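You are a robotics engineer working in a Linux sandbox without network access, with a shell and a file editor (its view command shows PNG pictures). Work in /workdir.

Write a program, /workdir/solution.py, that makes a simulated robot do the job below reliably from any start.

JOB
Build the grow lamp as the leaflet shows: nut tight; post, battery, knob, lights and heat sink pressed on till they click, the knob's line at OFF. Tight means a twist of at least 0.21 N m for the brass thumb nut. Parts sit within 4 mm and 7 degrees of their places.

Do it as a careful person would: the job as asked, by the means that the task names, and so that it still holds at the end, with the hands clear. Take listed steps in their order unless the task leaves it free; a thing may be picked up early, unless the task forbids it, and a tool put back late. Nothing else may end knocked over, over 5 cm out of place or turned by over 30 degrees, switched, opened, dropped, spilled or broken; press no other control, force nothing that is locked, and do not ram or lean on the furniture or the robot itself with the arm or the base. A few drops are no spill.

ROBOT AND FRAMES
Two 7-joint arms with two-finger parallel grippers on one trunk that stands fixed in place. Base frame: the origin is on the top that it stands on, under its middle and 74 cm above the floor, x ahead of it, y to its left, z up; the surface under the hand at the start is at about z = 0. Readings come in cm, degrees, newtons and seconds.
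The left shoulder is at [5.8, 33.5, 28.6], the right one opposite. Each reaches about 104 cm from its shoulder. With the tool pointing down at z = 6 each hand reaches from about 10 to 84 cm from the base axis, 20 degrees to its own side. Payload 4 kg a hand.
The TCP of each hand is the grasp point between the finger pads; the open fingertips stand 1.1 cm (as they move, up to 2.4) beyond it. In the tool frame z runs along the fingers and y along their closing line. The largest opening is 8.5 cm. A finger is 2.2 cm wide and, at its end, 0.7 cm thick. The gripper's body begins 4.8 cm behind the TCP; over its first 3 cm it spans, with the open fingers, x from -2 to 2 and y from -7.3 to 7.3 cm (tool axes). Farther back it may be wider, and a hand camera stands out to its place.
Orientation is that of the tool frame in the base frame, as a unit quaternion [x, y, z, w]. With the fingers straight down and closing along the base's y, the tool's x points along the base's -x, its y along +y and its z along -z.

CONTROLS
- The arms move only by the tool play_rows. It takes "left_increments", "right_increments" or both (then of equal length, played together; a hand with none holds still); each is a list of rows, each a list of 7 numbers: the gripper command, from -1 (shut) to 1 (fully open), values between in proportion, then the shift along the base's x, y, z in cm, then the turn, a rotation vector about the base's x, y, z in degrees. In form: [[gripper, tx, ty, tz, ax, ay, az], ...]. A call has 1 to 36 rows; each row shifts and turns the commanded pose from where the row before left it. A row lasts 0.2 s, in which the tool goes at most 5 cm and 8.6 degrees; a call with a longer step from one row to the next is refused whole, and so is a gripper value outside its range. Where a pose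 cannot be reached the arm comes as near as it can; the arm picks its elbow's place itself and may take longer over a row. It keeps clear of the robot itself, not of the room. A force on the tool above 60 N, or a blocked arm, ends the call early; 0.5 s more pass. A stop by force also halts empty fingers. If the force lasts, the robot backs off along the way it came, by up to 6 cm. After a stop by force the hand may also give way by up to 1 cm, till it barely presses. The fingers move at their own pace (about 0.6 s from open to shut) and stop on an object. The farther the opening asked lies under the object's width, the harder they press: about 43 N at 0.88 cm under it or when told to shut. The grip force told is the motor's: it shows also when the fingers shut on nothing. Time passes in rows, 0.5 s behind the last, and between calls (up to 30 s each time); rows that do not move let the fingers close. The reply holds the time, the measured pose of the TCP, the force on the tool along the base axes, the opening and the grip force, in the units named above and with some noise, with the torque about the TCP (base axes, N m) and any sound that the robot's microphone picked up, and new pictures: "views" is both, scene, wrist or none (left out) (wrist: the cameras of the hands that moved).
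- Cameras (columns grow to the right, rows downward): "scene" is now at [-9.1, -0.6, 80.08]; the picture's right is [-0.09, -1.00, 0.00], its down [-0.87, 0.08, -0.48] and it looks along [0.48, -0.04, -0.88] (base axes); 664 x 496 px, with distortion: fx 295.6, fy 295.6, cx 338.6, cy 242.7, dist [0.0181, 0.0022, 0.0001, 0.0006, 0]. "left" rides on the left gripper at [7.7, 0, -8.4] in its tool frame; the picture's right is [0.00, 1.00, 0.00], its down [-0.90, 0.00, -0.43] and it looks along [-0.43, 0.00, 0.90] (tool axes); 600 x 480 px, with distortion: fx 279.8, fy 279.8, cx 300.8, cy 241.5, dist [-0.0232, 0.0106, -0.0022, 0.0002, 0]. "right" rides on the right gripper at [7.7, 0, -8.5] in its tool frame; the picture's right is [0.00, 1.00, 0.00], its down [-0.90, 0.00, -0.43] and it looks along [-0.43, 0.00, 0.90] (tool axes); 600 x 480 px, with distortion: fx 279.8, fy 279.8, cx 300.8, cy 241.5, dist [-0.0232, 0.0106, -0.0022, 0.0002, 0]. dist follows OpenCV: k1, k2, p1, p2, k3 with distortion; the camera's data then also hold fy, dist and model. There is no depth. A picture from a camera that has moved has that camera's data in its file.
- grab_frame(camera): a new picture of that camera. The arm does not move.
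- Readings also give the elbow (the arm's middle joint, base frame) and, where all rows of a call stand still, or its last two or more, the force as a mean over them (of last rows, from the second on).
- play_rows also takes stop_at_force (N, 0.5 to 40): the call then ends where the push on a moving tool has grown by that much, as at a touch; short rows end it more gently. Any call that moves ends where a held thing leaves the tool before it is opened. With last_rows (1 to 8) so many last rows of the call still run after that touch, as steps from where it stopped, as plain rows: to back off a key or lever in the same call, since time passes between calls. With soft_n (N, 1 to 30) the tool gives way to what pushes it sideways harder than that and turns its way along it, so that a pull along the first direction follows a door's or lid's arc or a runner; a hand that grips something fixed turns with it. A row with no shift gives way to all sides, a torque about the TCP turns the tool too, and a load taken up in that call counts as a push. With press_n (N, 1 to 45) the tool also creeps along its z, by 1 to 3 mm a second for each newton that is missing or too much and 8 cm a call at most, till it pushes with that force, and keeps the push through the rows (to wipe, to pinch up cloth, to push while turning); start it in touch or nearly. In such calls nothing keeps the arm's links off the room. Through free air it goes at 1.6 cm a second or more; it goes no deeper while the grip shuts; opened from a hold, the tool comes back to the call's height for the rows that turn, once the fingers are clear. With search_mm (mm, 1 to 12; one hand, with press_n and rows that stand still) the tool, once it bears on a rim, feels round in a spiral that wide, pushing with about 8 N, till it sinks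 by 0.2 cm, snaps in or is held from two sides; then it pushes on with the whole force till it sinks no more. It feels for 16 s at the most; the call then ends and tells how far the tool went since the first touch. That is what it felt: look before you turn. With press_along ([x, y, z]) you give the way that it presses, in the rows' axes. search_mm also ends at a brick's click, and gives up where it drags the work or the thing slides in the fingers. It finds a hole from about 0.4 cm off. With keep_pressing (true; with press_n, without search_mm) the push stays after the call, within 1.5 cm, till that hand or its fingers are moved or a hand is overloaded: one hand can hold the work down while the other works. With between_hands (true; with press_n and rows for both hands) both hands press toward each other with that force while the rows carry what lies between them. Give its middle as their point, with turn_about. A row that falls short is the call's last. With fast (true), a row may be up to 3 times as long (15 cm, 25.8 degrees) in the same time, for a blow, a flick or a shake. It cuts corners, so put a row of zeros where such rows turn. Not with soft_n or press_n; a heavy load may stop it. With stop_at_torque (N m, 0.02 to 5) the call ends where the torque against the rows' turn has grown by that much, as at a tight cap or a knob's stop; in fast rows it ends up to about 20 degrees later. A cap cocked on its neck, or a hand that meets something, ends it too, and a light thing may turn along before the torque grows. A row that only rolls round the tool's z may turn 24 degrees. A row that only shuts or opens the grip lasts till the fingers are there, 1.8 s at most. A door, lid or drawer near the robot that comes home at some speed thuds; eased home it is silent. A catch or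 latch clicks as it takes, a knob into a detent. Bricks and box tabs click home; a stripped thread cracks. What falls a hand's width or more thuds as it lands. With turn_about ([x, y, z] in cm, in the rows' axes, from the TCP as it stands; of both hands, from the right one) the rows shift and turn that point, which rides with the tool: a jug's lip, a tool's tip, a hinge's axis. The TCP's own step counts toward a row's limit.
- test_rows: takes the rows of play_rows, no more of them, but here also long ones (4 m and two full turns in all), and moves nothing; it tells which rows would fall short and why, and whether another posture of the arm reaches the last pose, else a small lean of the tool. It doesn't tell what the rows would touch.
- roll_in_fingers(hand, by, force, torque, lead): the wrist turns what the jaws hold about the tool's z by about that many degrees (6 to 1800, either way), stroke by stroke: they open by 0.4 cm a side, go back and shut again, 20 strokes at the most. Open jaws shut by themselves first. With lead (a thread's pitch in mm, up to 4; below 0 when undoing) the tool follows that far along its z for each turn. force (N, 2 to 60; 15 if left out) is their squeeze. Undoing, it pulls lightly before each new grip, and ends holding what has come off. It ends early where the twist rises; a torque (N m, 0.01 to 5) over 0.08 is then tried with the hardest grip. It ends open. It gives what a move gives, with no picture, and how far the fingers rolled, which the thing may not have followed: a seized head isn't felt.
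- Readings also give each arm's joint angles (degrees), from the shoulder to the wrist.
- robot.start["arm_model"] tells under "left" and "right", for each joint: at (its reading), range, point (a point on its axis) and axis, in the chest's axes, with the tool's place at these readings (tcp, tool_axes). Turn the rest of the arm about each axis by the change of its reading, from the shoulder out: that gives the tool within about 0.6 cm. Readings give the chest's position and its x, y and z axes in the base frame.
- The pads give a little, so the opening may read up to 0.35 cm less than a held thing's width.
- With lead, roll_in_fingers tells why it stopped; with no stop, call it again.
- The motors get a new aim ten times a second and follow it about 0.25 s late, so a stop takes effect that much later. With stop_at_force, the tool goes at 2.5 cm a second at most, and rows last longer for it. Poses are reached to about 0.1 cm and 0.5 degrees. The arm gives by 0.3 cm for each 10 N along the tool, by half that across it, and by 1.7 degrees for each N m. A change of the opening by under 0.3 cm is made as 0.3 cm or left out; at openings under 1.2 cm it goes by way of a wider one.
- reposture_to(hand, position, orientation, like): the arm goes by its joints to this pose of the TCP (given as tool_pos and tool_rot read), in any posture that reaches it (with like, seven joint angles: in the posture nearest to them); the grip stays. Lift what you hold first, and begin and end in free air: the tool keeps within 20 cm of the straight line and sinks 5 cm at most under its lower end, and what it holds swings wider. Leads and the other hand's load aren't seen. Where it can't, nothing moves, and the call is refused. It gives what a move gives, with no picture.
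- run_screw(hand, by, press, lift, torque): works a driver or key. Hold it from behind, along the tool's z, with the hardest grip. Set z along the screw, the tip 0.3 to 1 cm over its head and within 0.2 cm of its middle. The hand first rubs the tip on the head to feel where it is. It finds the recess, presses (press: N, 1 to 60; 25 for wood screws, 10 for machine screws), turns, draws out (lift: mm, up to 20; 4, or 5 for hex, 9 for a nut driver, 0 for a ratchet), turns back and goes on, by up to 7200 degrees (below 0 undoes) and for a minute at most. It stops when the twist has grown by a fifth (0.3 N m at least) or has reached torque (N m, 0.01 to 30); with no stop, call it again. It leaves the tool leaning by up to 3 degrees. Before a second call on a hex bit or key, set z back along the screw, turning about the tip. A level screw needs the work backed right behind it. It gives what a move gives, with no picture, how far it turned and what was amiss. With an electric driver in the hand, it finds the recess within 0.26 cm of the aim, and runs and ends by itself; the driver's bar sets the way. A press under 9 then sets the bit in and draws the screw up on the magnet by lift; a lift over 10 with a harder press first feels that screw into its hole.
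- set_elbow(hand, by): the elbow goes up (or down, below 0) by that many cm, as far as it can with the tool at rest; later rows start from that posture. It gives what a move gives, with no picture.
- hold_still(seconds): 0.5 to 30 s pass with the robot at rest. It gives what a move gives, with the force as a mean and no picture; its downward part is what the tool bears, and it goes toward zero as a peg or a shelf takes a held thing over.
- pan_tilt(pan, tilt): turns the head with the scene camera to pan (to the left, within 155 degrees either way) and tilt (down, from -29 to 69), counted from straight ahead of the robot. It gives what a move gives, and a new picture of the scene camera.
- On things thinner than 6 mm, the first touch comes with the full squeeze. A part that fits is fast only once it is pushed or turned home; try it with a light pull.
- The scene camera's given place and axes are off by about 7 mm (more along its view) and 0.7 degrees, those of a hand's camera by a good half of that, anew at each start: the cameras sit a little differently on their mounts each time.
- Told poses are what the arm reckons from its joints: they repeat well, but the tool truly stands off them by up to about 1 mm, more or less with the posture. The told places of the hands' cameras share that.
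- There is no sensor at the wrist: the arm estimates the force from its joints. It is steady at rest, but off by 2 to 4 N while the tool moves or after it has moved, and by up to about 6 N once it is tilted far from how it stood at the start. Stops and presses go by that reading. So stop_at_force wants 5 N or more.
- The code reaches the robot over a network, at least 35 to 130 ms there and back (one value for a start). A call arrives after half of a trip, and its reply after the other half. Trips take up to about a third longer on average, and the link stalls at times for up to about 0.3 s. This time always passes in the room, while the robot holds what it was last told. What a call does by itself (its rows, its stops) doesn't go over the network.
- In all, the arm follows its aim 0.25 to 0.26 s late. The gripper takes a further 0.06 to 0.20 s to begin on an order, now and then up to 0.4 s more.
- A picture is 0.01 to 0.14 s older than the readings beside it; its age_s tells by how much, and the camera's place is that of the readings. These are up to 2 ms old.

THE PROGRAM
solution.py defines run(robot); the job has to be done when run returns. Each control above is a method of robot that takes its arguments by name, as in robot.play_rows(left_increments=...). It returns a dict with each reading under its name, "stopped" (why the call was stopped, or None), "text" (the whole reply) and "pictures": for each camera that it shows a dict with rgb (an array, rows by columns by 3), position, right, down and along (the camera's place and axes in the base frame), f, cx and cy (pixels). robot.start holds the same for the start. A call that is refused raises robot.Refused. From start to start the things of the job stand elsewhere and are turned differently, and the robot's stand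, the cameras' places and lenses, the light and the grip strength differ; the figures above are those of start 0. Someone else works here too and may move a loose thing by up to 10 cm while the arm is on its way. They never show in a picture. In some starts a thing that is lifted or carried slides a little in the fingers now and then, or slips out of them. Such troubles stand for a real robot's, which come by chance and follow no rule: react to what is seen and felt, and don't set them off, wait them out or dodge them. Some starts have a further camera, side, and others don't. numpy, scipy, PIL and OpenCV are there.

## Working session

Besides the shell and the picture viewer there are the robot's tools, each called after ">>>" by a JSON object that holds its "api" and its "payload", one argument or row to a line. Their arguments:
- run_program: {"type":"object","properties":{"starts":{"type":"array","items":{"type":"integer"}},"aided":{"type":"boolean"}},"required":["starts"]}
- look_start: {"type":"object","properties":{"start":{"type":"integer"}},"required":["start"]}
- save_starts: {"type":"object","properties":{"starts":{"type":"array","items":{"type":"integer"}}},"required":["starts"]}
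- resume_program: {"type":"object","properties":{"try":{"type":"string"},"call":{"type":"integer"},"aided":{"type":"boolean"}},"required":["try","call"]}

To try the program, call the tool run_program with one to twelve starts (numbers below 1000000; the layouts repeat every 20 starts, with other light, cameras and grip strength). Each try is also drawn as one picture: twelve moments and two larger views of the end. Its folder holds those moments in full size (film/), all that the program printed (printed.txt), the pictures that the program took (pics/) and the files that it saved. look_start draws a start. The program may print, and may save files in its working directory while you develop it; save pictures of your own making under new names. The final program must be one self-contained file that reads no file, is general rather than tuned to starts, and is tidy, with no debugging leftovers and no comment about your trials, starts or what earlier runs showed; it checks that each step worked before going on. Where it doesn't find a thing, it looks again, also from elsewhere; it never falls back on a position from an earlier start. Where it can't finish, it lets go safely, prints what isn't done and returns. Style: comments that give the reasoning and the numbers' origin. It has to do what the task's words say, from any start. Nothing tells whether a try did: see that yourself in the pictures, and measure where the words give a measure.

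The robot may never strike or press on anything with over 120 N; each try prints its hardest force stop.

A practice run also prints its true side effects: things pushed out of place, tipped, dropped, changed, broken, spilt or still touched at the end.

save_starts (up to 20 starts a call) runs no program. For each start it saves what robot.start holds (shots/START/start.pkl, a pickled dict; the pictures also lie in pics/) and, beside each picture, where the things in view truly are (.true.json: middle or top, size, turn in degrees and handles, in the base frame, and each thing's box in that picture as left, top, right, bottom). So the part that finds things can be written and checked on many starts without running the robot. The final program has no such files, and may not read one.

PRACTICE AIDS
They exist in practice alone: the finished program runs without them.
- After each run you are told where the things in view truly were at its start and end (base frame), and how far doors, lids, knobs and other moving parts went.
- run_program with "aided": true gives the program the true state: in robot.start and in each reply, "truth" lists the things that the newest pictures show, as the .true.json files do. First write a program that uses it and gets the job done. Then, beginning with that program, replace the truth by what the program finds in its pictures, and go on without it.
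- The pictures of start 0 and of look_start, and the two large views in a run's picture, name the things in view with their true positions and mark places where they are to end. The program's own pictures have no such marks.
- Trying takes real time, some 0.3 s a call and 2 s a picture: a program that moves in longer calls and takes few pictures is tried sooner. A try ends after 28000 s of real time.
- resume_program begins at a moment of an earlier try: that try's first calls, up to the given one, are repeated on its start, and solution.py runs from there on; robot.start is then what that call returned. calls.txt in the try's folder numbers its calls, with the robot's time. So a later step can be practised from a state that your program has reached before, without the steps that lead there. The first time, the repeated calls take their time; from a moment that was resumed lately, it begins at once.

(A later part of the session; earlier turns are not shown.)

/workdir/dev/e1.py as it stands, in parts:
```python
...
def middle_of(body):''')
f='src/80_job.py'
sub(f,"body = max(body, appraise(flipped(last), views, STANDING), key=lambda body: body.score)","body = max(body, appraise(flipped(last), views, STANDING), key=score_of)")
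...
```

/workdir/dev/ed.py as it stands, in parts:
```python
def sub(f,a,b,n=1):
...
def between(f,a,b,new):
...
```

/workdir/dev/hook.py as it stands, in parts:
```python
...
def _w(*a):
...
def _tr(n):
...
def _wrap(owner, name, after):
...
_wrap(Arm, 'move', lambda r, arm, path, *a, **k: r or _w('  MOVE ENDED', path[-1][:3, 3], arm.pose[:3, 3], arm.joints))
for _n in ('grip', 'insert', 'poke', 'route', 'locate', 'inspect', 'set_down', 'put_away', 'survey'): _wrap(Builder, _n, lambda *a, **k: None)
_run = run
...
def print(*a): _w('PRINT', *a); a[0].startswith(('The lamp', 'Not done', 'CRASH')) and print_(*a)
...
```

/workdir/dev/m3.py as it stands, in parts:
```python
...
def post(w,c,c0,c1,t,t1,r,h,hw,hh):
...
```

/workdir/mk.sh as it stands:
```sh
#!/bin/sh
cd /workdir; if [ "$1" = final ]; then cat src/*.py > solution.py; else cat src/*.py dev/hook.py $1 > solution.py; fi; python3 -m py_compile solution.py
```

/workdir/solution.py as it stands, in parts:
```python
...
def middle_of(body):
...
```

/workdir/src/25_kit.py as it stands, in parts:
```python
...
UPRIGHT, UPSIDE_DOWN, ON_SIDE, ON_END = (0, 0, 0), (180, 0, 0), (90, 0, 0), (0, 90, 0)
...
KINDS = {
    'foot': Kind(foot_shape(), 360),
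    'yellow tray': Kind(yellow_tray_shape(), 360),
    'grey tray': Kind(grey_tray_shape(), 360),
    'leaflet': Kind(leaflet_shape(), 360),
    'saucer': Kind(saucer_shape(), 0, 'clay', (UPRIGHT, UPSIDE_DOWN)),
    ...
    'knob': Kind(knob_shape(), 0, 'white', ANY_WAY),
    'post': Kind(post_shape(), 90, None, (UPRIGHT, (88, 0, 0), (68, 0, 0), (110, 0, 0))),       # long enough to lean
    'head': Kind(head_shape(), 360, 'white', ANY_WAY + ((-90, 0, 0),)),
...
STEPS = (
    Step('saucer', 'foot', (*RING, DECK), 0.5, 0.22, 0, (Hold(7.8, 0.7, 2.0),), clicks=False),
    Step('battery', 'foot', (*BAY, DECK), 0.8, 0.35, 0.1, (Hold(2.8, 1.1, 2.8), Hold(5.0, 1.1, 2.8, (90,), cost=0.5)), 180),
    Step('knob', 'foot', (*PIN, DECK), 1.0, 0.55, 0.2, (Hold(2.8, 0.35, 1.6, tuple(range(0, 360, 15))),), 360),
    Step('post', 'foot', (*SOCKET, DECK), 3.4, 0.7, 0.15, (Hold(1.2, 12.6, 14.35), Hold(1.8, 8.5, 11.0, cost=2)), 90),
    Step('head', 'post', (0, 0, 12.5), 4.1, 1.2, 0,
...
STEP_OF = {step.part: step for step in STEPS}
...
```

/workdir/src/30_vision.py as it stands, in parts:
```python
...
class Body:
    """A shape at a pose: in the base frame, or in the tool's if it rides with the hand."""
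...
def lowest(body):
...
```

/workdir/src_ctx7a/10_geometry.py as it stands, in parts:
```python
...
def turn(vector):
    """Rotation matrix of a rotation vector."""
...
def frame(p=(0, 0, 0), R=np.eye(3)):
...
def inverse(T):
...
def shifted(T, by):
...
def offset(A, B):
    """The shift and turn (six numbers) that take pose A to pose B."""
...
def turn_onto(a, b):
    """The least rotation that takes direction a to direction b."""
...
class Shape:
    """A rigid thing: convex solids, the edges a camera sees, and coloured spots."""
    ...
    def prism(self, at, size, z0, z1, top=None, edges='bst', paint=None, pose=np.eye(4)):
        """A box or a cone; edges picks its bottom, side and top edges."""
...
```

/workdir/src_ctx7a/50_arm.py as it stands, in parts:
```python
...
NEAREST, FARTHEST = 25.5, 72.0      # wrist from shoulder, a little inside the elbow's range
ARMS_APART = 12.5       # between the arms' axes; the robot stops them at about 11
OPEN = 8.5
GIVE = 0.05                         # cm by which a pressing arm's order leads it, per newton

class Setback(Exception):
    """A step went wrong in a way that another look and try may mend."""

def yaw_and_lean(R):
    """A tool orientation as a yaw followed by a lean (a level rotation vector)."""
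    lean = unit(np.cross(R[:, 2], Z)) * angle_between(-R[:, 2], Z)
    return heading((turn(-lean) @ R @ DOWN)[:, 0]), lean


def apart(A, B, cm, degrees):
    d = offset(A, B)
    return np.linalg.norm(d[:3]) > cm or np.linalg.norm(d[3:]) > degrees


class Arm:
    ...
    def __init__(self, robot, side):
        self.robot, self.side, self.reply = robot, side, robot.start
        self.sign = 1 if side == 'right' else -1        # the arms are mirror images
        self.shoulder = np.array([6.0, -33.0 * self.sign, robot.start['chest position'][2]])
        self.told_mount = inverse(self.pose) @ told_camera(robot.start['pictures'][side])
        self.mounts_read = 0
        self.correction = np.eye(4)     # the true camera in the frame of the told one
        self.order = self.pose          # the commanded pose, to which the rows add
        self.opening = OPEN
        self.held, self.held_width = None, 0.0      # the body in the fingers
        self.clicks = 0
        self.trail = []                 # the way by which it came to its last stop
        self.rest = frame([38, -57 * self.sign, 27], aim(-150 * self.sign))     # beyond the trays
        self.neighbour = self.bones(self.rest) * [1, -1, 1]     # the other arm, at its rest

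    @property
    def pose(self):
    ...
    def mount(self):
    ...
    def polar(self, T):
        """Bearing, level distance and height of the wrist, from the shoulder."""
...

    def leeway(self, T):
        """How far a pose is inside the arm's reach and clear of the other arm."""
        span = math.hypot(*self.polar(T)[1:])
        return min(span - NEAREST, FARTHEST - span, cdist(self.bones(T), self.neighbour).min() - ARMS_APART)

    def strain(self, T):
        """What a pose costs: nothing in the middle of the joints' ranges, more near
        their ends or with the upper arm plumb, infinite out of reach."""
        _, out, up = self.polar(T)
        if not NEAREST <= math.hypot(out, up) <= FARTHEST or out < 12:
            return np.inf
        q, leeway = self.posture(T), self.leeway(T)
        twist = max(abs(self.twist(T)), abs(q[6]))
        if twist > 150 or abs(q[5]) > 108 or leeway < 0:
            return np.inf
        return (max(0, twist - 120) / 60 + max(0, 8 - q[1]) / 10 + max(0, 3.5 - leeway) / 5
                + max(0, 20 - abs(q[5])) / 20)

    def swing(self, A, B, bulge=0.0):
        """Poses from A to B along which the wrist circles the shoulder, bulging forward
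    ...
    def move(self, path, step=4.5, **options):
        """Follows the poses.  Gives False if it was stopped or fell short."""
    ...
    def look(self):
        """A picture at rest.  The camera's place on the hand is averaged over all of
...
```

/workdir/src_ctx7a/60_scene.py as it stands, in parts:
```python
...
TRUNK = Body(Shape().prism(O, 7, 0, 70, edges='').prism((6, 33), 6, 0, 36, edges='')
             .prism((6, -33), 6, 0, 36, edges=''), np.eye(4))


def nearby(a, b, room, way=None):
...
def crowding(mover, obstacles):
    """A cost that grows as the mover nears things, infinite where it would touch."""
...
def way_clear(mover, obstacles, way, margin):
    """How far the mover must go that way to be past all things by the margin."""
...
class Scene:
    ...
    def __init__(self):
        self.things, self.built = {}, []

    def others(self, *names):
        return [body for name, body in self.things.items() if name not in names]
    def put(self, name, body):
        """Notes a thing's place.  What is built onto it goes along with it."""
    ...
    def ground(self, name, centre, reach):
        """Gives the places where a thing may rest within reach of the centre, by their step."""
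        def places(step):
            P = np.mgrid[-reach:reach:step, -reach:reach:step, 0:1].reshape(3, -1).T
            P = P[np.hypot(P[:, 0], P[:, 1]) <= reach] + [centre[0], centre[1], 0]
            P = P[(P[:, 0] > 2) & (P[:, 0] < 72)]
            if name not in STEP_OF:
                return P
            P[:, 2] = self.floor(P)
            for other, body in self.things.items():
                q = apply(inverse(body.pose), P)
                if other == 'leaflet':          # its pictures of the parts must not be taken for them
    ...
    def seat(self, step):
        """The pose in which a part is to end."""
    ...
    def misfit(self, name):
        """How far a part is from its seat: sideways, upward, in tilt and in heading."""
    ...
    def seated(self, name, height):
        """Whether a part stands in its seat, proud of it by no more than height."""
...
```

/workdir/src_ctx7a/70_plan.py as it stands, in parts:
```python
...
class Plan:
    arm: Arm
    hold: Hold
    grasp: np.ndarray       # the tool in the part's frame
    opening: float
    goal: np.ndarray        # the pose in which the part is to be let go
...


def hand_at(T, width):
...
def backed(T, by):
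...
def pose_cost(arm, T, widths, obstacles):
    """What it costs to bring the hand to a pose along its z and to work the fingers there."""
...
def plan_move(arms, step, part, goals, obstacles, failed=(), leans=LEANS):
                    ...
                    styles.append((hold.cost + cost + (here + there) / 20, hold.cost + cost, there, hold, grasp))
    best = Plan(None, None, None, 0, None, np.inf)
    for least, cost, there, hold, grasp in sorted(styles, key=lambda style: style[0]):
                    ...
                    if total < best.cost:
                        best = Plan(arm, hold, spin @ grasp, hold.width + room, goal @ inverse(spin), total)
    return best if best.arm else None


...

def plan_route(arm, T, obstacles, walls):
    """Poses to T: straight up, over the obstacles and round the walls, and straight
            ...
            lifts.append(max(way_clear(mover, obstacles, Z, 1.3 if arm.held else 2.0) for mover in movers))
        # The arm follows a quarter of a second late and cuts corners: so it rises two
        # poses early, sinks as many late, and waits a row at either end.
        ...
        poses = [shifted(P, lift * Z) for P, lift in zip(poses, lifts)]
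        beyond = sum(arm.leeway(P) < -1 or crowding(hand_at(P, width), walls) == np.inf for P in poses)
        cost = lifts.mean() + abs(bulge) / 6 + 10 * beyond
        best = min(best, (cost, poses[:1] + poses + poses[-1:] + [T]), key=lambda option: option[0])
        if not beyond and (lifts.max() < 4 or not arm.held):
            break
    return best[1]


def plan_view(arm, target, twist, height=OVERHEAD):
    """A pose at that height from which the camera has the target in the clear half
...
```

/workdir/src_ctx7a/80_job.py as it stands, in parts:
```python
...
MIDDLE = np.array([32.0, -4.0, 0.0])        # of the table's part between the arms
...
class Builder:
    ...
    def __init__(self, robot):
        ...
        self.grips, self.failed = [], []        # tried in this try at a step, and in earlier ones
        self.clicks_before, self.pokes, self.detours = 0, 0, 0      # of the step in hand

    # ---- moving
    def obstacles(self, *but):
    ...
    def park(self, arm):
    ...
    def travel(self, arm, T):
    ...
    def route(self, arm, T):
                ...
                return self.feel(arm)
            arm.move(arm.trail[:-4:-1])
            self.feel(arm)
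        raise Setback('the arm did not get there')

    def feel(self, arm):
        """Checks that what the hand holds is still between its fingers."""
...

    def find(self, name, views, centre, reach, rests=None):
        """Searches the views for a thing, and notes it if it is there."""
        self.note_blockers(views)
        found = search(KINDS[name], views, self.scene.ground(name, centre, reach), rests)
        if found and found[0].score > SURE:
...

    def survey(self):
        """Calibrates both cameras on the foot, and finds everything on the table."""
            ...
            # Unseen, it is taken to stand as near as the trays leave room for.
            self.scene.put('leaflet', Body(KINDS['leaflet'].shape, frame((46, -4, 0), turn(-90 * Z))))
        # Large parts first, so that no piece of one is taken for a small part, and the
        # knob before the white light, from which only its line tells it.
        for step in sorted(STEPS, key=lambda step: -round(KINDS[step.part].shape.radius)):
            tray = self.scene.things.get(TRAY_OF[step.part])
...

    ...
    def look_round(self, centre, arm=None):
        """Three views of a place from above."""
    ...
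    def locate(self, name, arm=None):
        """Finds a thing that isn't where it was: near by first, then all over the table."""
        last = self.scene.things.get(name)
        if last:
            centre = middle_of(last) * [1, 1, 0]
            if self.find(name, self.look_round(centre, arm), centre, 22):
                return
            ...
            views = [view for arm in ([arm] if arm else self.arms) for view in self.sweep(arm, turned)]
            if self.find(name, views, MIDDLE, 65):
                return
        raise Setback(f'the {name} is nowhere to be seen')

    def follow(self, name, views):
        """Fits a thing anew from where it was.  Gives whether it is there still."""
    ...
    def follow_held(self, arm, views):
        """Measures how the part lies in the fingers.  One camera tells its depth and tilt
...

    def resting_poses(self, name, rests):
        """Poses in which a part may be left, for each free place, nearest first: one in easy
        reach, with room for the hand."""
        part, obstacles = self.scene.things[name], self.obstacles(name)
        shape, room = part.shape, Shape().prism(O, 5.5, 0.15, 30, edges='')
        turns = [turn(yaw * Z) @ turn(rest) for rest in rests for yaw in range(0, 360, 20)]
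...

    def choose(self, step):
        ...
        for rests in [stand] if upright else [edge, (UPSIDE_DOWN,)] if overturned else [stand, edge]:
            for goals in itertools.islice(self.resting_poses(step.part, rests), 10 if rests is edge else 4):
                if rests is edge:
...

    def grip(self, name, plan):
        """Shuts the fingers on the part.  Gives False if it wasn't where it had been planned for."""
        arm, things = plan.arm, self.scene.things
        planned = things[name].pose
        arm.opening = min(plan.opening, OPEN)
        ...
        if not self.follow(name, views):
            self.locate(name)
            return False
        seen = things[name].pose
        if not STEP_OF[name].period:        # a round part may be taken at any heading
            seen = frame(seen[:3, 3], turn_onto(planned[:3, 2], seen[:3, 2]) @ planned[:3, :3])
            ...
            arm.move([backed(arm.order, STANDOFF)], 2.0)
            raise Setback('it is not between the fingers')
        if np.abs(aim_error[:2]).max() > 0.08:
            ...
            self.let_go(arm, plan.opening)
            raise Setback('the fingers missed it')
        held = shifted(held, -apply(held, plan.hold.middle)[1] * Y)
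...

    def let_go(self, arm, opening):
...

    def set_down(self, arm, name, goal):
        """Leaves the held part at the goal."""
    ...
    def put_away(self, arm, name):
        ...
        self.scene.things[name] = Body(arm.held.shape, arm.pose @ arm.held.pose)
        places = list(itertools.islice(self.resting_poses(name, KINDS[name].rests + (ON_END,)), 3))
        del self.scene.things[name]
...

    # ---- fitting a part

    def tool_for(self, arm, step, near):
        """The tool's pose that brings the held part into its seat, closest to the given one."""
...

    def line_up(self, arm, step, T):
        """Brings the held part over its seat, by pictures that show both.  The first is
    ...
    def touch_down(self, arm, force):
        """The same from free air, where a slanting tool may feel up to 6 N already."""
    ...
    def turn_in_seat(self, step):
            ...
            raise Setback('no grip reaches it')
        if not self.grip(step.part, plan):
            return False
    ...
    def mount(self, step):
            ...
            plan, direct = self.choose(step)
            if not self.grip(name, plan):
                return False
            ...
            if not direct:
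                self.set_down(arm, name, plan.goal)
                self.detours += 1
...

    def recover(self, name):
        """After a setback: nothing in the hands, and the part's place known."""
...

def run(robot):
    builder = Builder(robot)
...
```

```bash
cd /workdir/dev && python3 - <<'E'
from ed import *
# --- arm
sub('src/50_arm.py','''

def yaw_and_lean''','''

class Lost(Setback):
    """A thing was looked for all over the table, and not found."""


def yaw_and_lean''')
sub('src/50_arm.py','''     # the other arm, at its rest
''','''     # the other arm, at its rest
        self.corner = np.array([np.inf, -np.inf])       # of window and wall, once it is known
''')
between('src/50_arm.py','    def leeway','    def strain','''    def leeway(self, T):
        """How far a pose is inside the arm's reach, and clear of the other arm and the room."""
        span, bones = math.hypot(*self.polar(T)[1:]), self.bones(T)
        return min(span - NEAREST, FARTHEST - span, cdist(bones, self.neighbour).min() - ARMS_APART,
                   ((self.corner - bones[:, :2]) * [1, -1]).min() - ARM_GIRTH)

''')
sub('src/50_arm.py','OPEN = 8.5\n','ARM_GIRTH = 8.0         # the links\' radius, and 3 cm to spare\nOPEN = 8.5\n')
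# --- scene
sub('src/60_scene.py','''.prism((6, -33), 6, 0, 36, edges=''), np.eye(4))
''','''.prism((6, -33), 6, 0, 36, edges=''), np.eye(4))
CORNER = (22, -74)      # where the window behind the table meets the wall on its right, from the leaflet
''')
sub('src/60_scene.py',"        self.things, self.built = {}, []\n","        self.things, self.built = {}, []\n        self.corner = np.array([82, -np.inf])\n")
sub('src/60_scene.py',"            P = P[(P[:, 0] > 2) & (P[:, 0] < 72)]\n","            # Drip tubes lie along the wall, and look much like a lying post.\n            P = P[(P[:, 0] > 2) & (P[:, 0] < self.corner[0] - 10) & (P[:, 1] > self.corner[1] + 16)]\n")
# --- plan
sub('src/70_plan.py',"    arm: Arm\n    hold: Hold\n","    arm: Arm\n    step: Step\n    hold: Hold\n")
sub('src/70_plan.py',"Plan(None, None, None, 0, None, np.inf)","Plan(None, step, None, None, 0, None, np.inf)")
sub('src/70_plan.py',"Plan(arm, hold, spin","Plan(arm, step, hold, spin")
between('src/70_plan.py','def plan_route','        # The arm follows a quarter','''def movers(arm, T):
    """The hand at a pose, and what it holds."""
    return [hand_at(T, max(arm.width, arm.opening))] + ([Body(arm.held.shape, T @ arm.held.pose)] if arm.held else [])


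def in_the_open(arm, T, obstacles):
    """The first pose back from T at which the lamp's head isn't in the way up."""
    roofs = [body for body in obstacles if lowest(body) > 10]
    poses = (backed(T, by) for by in range(0, 24, 2))
    return next((P for P in poses if not any(way_clear(mover, roofs, Z, 0) for mover in movers(arm, P))), T)


def plan_route(arm, T, obstacles, walls):
    """Poses to T: straight up, over the obstacles and round the walls, and straight
    down.  A part is carried low, and round tall things rather than over them."""
    best, start, end = (np.inf, None), in_the_open(arm, arm.order, obstacles), in_the_open(arm, T, obstacles)
    for bulge in (0, 6, -6, 12, -12):
        poses = arm.swing(start, end, bulge)
        lifts = [max(way_clear(mover, obstacles, Z, 1.3 if arm.held else 2.0) for mover in movers(arm, P)) for P in poses]
''')
sub('src/70_plan.py',"crowding(hand_at(P, width), walls)","crowding(movers(arm, P)[0], walls)")
sub('src/70_plan.py','''    return best[1]


def plan_view''','''    return [start] * 2 * apart(start, arm.order, 1, 1) + best[1] + [end] * 2 * apart(end, T, 1, 1) + [T]


def plan_view''')
sub('src/70_plan.py',"poses[:1] + poses + poses[-1:] + [T])","poses[:1] + poses + poses[-1:])")
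sub('src/50_arm.py',"    return np.linalg.norm(d[:3]) > cm or np.linalg.norm(d[3:]) > degrees","    return bool(np.linalg.norm(d[:3]) > cm or np.linalg.norm(d[3:]) > degrees)")
# --- job
J='src/80_job.py'
sub(J,'''            arm.move(arm.trail[:-4:-1])
            self.feel(arm)
''','''            met = arm.reply['stopped']
            arm.move(arm.trail[:-4:-1])
            self.feel(arm)
            if met:
                break
''')
sub(J,"    def find(self, name, views, centre, reach, rests=None):","    def find(self, name, views, centre, reach, rests=None, fallen=False):")
sub(J,"self.scene.ground(name, centre, reach), rests)","self.scene.ground(name, centre, reach), rests, fallen)")
sub(J,'''turn(-90 * Z))))
''','''turn(-90 * Z))))
        for knower in (self.scene, *self.arms):
            knower.corner = self.scene.things['leaflet'].pose[:2, 3] + CORNER
''')
sub(J,"centre, 22):","centre, 22, fallen=name in STEP_OF):")
sub(J,'''            if self.find(name, views, MIDDLE, 65):
                return
        raise Setback(f'the {name} is nowhere''','''            if self.find(name, views, MIDDLE, 65, fallen=name in STEP_OF):
                return
        raise Lost(f'the {name} is nowhere''')
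sub(J,"    def resting_poses(self, name, rests):","    def resting_poses(self, name, part, rests):")
sub(J,'''        part, obstacles = self.scene.things[name], self.obstacles(name)
        shape, room = part.shape, Shape()''','''        shape, obstacles, room = part.shape, self.obstacles(name), Shape()''')
sub(J,"self.resting_poses(step.part, rests)","self.resting_poses(step.part, part, rests)")
sub(J,'''    def grip(self, name, plan):''','''    def grip(self, plan):''')
sub(J,"        arm, things = plan.arm, self.scene.things\n","        arm, name, things = plan.arm, plan.step.part, self.scene.things\n")
sub(J,"if not STEP_OF[name].period:        # a round","if not plan.step.period:        # a round")
sub(J,'''            raise Setback('it is not between''','''            self.locate(name)
            raise Setback('it is not between''')
sub(J,'''            raise Setback('the fingers missed''','''            self.locate(name)
            raise Setback('the fingers missed''')
sub(J,"self.grip(step.part, plan)","self.grip(plan)"); sub(J,"self.grip(name, plan)","self.grip(plan)")
between(J,'    def set_down','    # ---- fitting','''    def set_down(self, arm, step, goal, T):
        """Leaves the held part at the goal, with the tool at about T."""
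        self.travel(arm, shifted(self.tool_for(arm, step, T, goal), 2 * Z))
        self.follow_held(arm, [arm.look()])
        T = self.tool_for(arm, step, T, goal)
        arm.move([shifted(T, 1.5 * Z), shifted(T, 0.3 * Z)], 1.0, stop_at_force=12)
        self.touch_down(arm, 6)
        self.scene.put(step.part, Body(arm.held.shape, frame(arm.pose[:3, 3], T[:3, :3]) @ arm.held.pose))
        self.let_go(arm, arm.width + 1.6)

    def put_away(self, arm, step):
        """Leaves the held part at a free place, upright if the grip allows it."""
        part, rests, options = Body(arm.held.shape, arm.pose @ arm.held.pose), KINDS[step.part].rests, []
        for goals in self.resting_poses(step.part, part, [rest for rest in rests if rest[0] % 90 in (0, 88)] + [ON_END]):
            for goal in goals:
                T = goal @ inverse(arm.held.pose)
                cost = pose_cost(arm, T, (arm.width, arm.width + 1.6), self.obstacles())
                options += [(cost + 3 * (1 - goal[2, 2]), goal, T)] * bool(cost < np.inf)
            if any(cost < 8 for cost, _, _ in options):
                break
        if not options:
            raise Setback('there is no place to leave it')
        self.set_down(arm, step.unmarked, *min(options, key=lambda option: option[0])[1:])

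''')
between(J,'    def tool_for','    def line_up','''    def tool_for(self, arm, step, near, goal=None):
        """The tool's pose that brings the held part to the goal (its seat, if none is
        given), closest to the given one."""
        goal, held = self.scene.seat(step) if goal is None else goal, near @ arm.held.pose
        if step.period:
            goal = min((goal @ spin for spin in step.spins), key=lambda T: np.linalg.norm(offset(held, T)[3:]))
        else:
            goal = frame(goal[:3, 3], turn_onto(held[:3, 2], goal[:3, 2]) @ held[:3, :3])
        return goal @ inverse(arm.held.pose)

''')
sub(J,"self.set_down(arm, name, plan.goal)","self.set_down(arm, plan.step, plan.goal, plan.goal @ plan.grasp)")
between(J,'    def recover','def run(robot)','''    def recover(self, step):
        """After a setback: nothing in the hands, and the part's place known."""
        for arm in self.arms:
            if arm.held and arm.width > arm.held_width - 0.5:
                self.put_away(arm, step)
            elif arm.held:
                self.scene.put(step.part, Body(arm.held.shape, arm.pose @ arm.held.pose))
                arm.held, self.fell = None, True
                arm.move([arm.pose, shifted(arm.pose, 3 * Z)])
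                arm.opening = OPEN
                self.locate(step.part)

    def complete(self, step):
        """Tries a step till it is done."""
        self.failed, self.pokes, self.detours, self.fell = [], 0, 0, False
        self.clicks_before, losses = sum(arm.clicks for arm in self.arms), 0
        for _ in range(12):
            self.grips = []
            try:
                self.recover(step)
                if self.mount(step):
                    return self.scene.built.append(step.part)
            except (Setback, self.robot.Refused) as setback:
                print(f'{step.part}: {setback}')
                self.failed += self.grips
                losses += isinstance(setback, Lost)
                if losses > 1:
                    break
        raise Setback(f'the {step.part} could not be put on')

    def check_saucer(self):
        """The saucer only lies in its ring, with 0.2 cm of play: what fell may have knocked it out."""
        step = STEP_OF['saucer']
        views = self.look_round(self.scene.seat(step)[:3, 3])
        self.follow('foot', views)
        self.scene.built.remove('saucer')
        if self.follow('saucer', views) and self.scene.seated('saucer', 0.25) and self.scene.misfit('saucer')[0] < 0.3:
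            self.scene.built.append('saucer')
        else:
            self.complete(step)

    def build(self):
        self.survey()
        for step in STEPS:
            self.complete(step)
            if self.fell and step.part != 'saucer':
                self.check_saucer()

    def finish(self):
        """Leaves both hands empty and clear of the work."""
        for arm in sorted(self.arms, key=lambda arm: not arm.held):
            try:
                if arm.held:
                    self.give_up(arm)
                self.park(arm)
            except (Setback, self.robot.Refused) as trouble:
                print(f'The {arm.side} arm is not parked: {trouble}.')

    def give_up(self, arm):
        """Lets go of a part for good: at a free place, or else on whatever is under it."""
        try:
            self.put_away(arm, next(step for step in STEPS if KINDS[step.part].shape is arm.held.shape))
        except (Setback, self.robot.Refused):
            if arm.width > arm.held_width - 0.5:
                depth = min(lowest(mover) for mover in movers(arm, arm.order))
                arm.move([shifted(arm.order, -depth * Z)], 0.5, stop_at_force=7)
            self.let_go(arm, arm.width + 1.6)


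''')
sub(J,"        self.clicks_before, self.pokes, self.detours = 0, 0, 0      # of the step in hand\n","        self.clicks_before, self.pokes, self.detours, self.fell = 0, 0, 0, False        # of the step in hand\n")
E
grep -n "rests" ../src/*.py | cut -c1-170
```

```text
../src/25_kit.py:154:    rests: tuple = (UPRIGHT,)   # the ways that it can lie
../src/25_kit.py:198:    proud: float        # and at what height it rests under a light push
../src/35_search.py:176:def search(kind, views, ground, rests=None, fallen=False):
../src/35_search.py:185:    for rest in rests or kind.rests:
../src/80_job.py:86:    def find(self, name, views, centre, reach, rests=None, fallen=False):
../src/80_job.py:89:        found = search(KINDS[name], views, self.scene.ground(name, centre, reach), rests, fallen)
../src/80_job.py:189:    def resting_poses(self, name, part, rests):
../src/80_job.py:193:        turns = [turn(yaw * Z) @ turn(rest) for rest in rests for yaw in range(0, 360, 20)]
../src/80_job.py:221:        for rests in [stand] if upright else [edge, (UPSIDE_DOWN,)] if overturned else [stand, edge]:
../src/80_job.py:222:            for goals in itertools.islice(self.resting_poses(step.part, part, rests), 10 if rests is edge else 4):
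../src/80_job.py:223:                if rests is edge:
../src/80_job.py:294:        part, rests, options = Body(arm.held.shape, arm.pose @ arm.held.pose), KINDS[step.part].rests, []
../src/80_job.py:295:        for goals in self.resting_poses(step.part, part, [rest for rest in rests if rest[0] % 90 in (0, 88)] + [ON_END]):
```

```bash
cd /workdir/dev && python3 - <<'E'
from ed import *
J='src/80_job.py'
sub(J,"[rest for rest in rests if rest[0] % 90 in (0, 88)] + [ON_END]","rests + (ON_END,)")
sub('src/25_kit.py',"(UPRIGHT, (88, 0, 0), (68, 0, 0), (110, 0, 0))),       # long enough to lean","(UPRIGHT, (88, 0, 0)), ((68, 0, 0), (110, 0, 0))),")
sub('src/25_kit.py',"# the ways that it can lie\n","# the ways that it can lie,\n    propped: tuple = ()         # and lean on something after a fall, if it is long\n")
sub('src/35_search.py',"for rest in rests or kind.rests:","for rest in rests or kind.rests + kind.propped * fallen:")
sub(J,'''        last = self.scene.things.get(name)
        if last:
''','''        last, part = self.scene.things.get(name), name in STEP_OF
        if last and part and self.scene.seated(name, 2) and self.follow(name, self.look_round(middle_of(last), arm)):
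            return
        if last:
''')
sub(J,"centre, 22, fallen=name in STEP_OF)","centre, 22, fallen=part)"); sub(J,"65, fallen=name in STEP_OF)","65, fallen=part)")
sub('dev/hook.py',"for _n in ('grip',","_wrap(Builder, 'check_saucer', lambda r, s: _w('again: saucer checked', np.array(s.scene.misfit('saucer')), _tr('saucer')))\nfor _n in ('grip',")
E
cd ..; ./mk.sh dev/drop.py; python3 -m pyflakes solution.py 2>/dev/null | head; cat dev/t5.py | head -40
```

```text
from lib import *
import time
class Rb: pass
def scene_of(k):
    L=pickle.load(open(sorted(glob.glob(f'/workdir/runs/01[12]_start{k}/log.pkl'))[-1],'rb')); truth={}
    for x in L: truth.update({t['name']:t for t in x['truth']})
    rb=Rb(); rb.start=L[0]; arms=[Arm(rb,s) for s in ('right','left')]; sc=Scene()
    for n in NAMES:
        T=true_pose(n,truth); t=truth[NAMES[n]]
        if t['tilt']>45: R=turn(t['yaw']*Z)@turn(ON_SIDE); T=frame(np.array(t['centre'])-R@KINDS[n].shape.middle,R)
        sc.put(n,Body(KINDS[n].shape,T))
    return arms,sc
if __name__=='__main__':
  for k in map(int,sys.argv[1:]):
    arms,sc=scene_of(k); out=[]; t0=time.time()
    for st in STEPS:
        t=time.time(); seat=sc.seat(st); b=sc.things[st.part]
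        p=plan_move(arms,st,b,[shifted(seat,st.proud*Z)@s for s in st.spins],sc.others(st.part)+[TABLE,TRUNK],(),(0,) if st.part=='nut' else LEANS)
        out.append(f"{st.part[:4]}:{p.arm.side[0]}{slant(b.pose@p.grasp):.0f}/{apply(p.grasp,(0,0,fingertip(p.hold.width)))[2]-p.hold.low:.1f}{'n'*(p.opening<p.hold.width+1)}/{p.cost:.1f}" if p else st.part+':NONE')
        sc.put(st.part,Body(b.shape,seat)); sc.built.append(st.part)
    print(k,*out,f'{time.time()-t0:.0f}s',flush=True)
```

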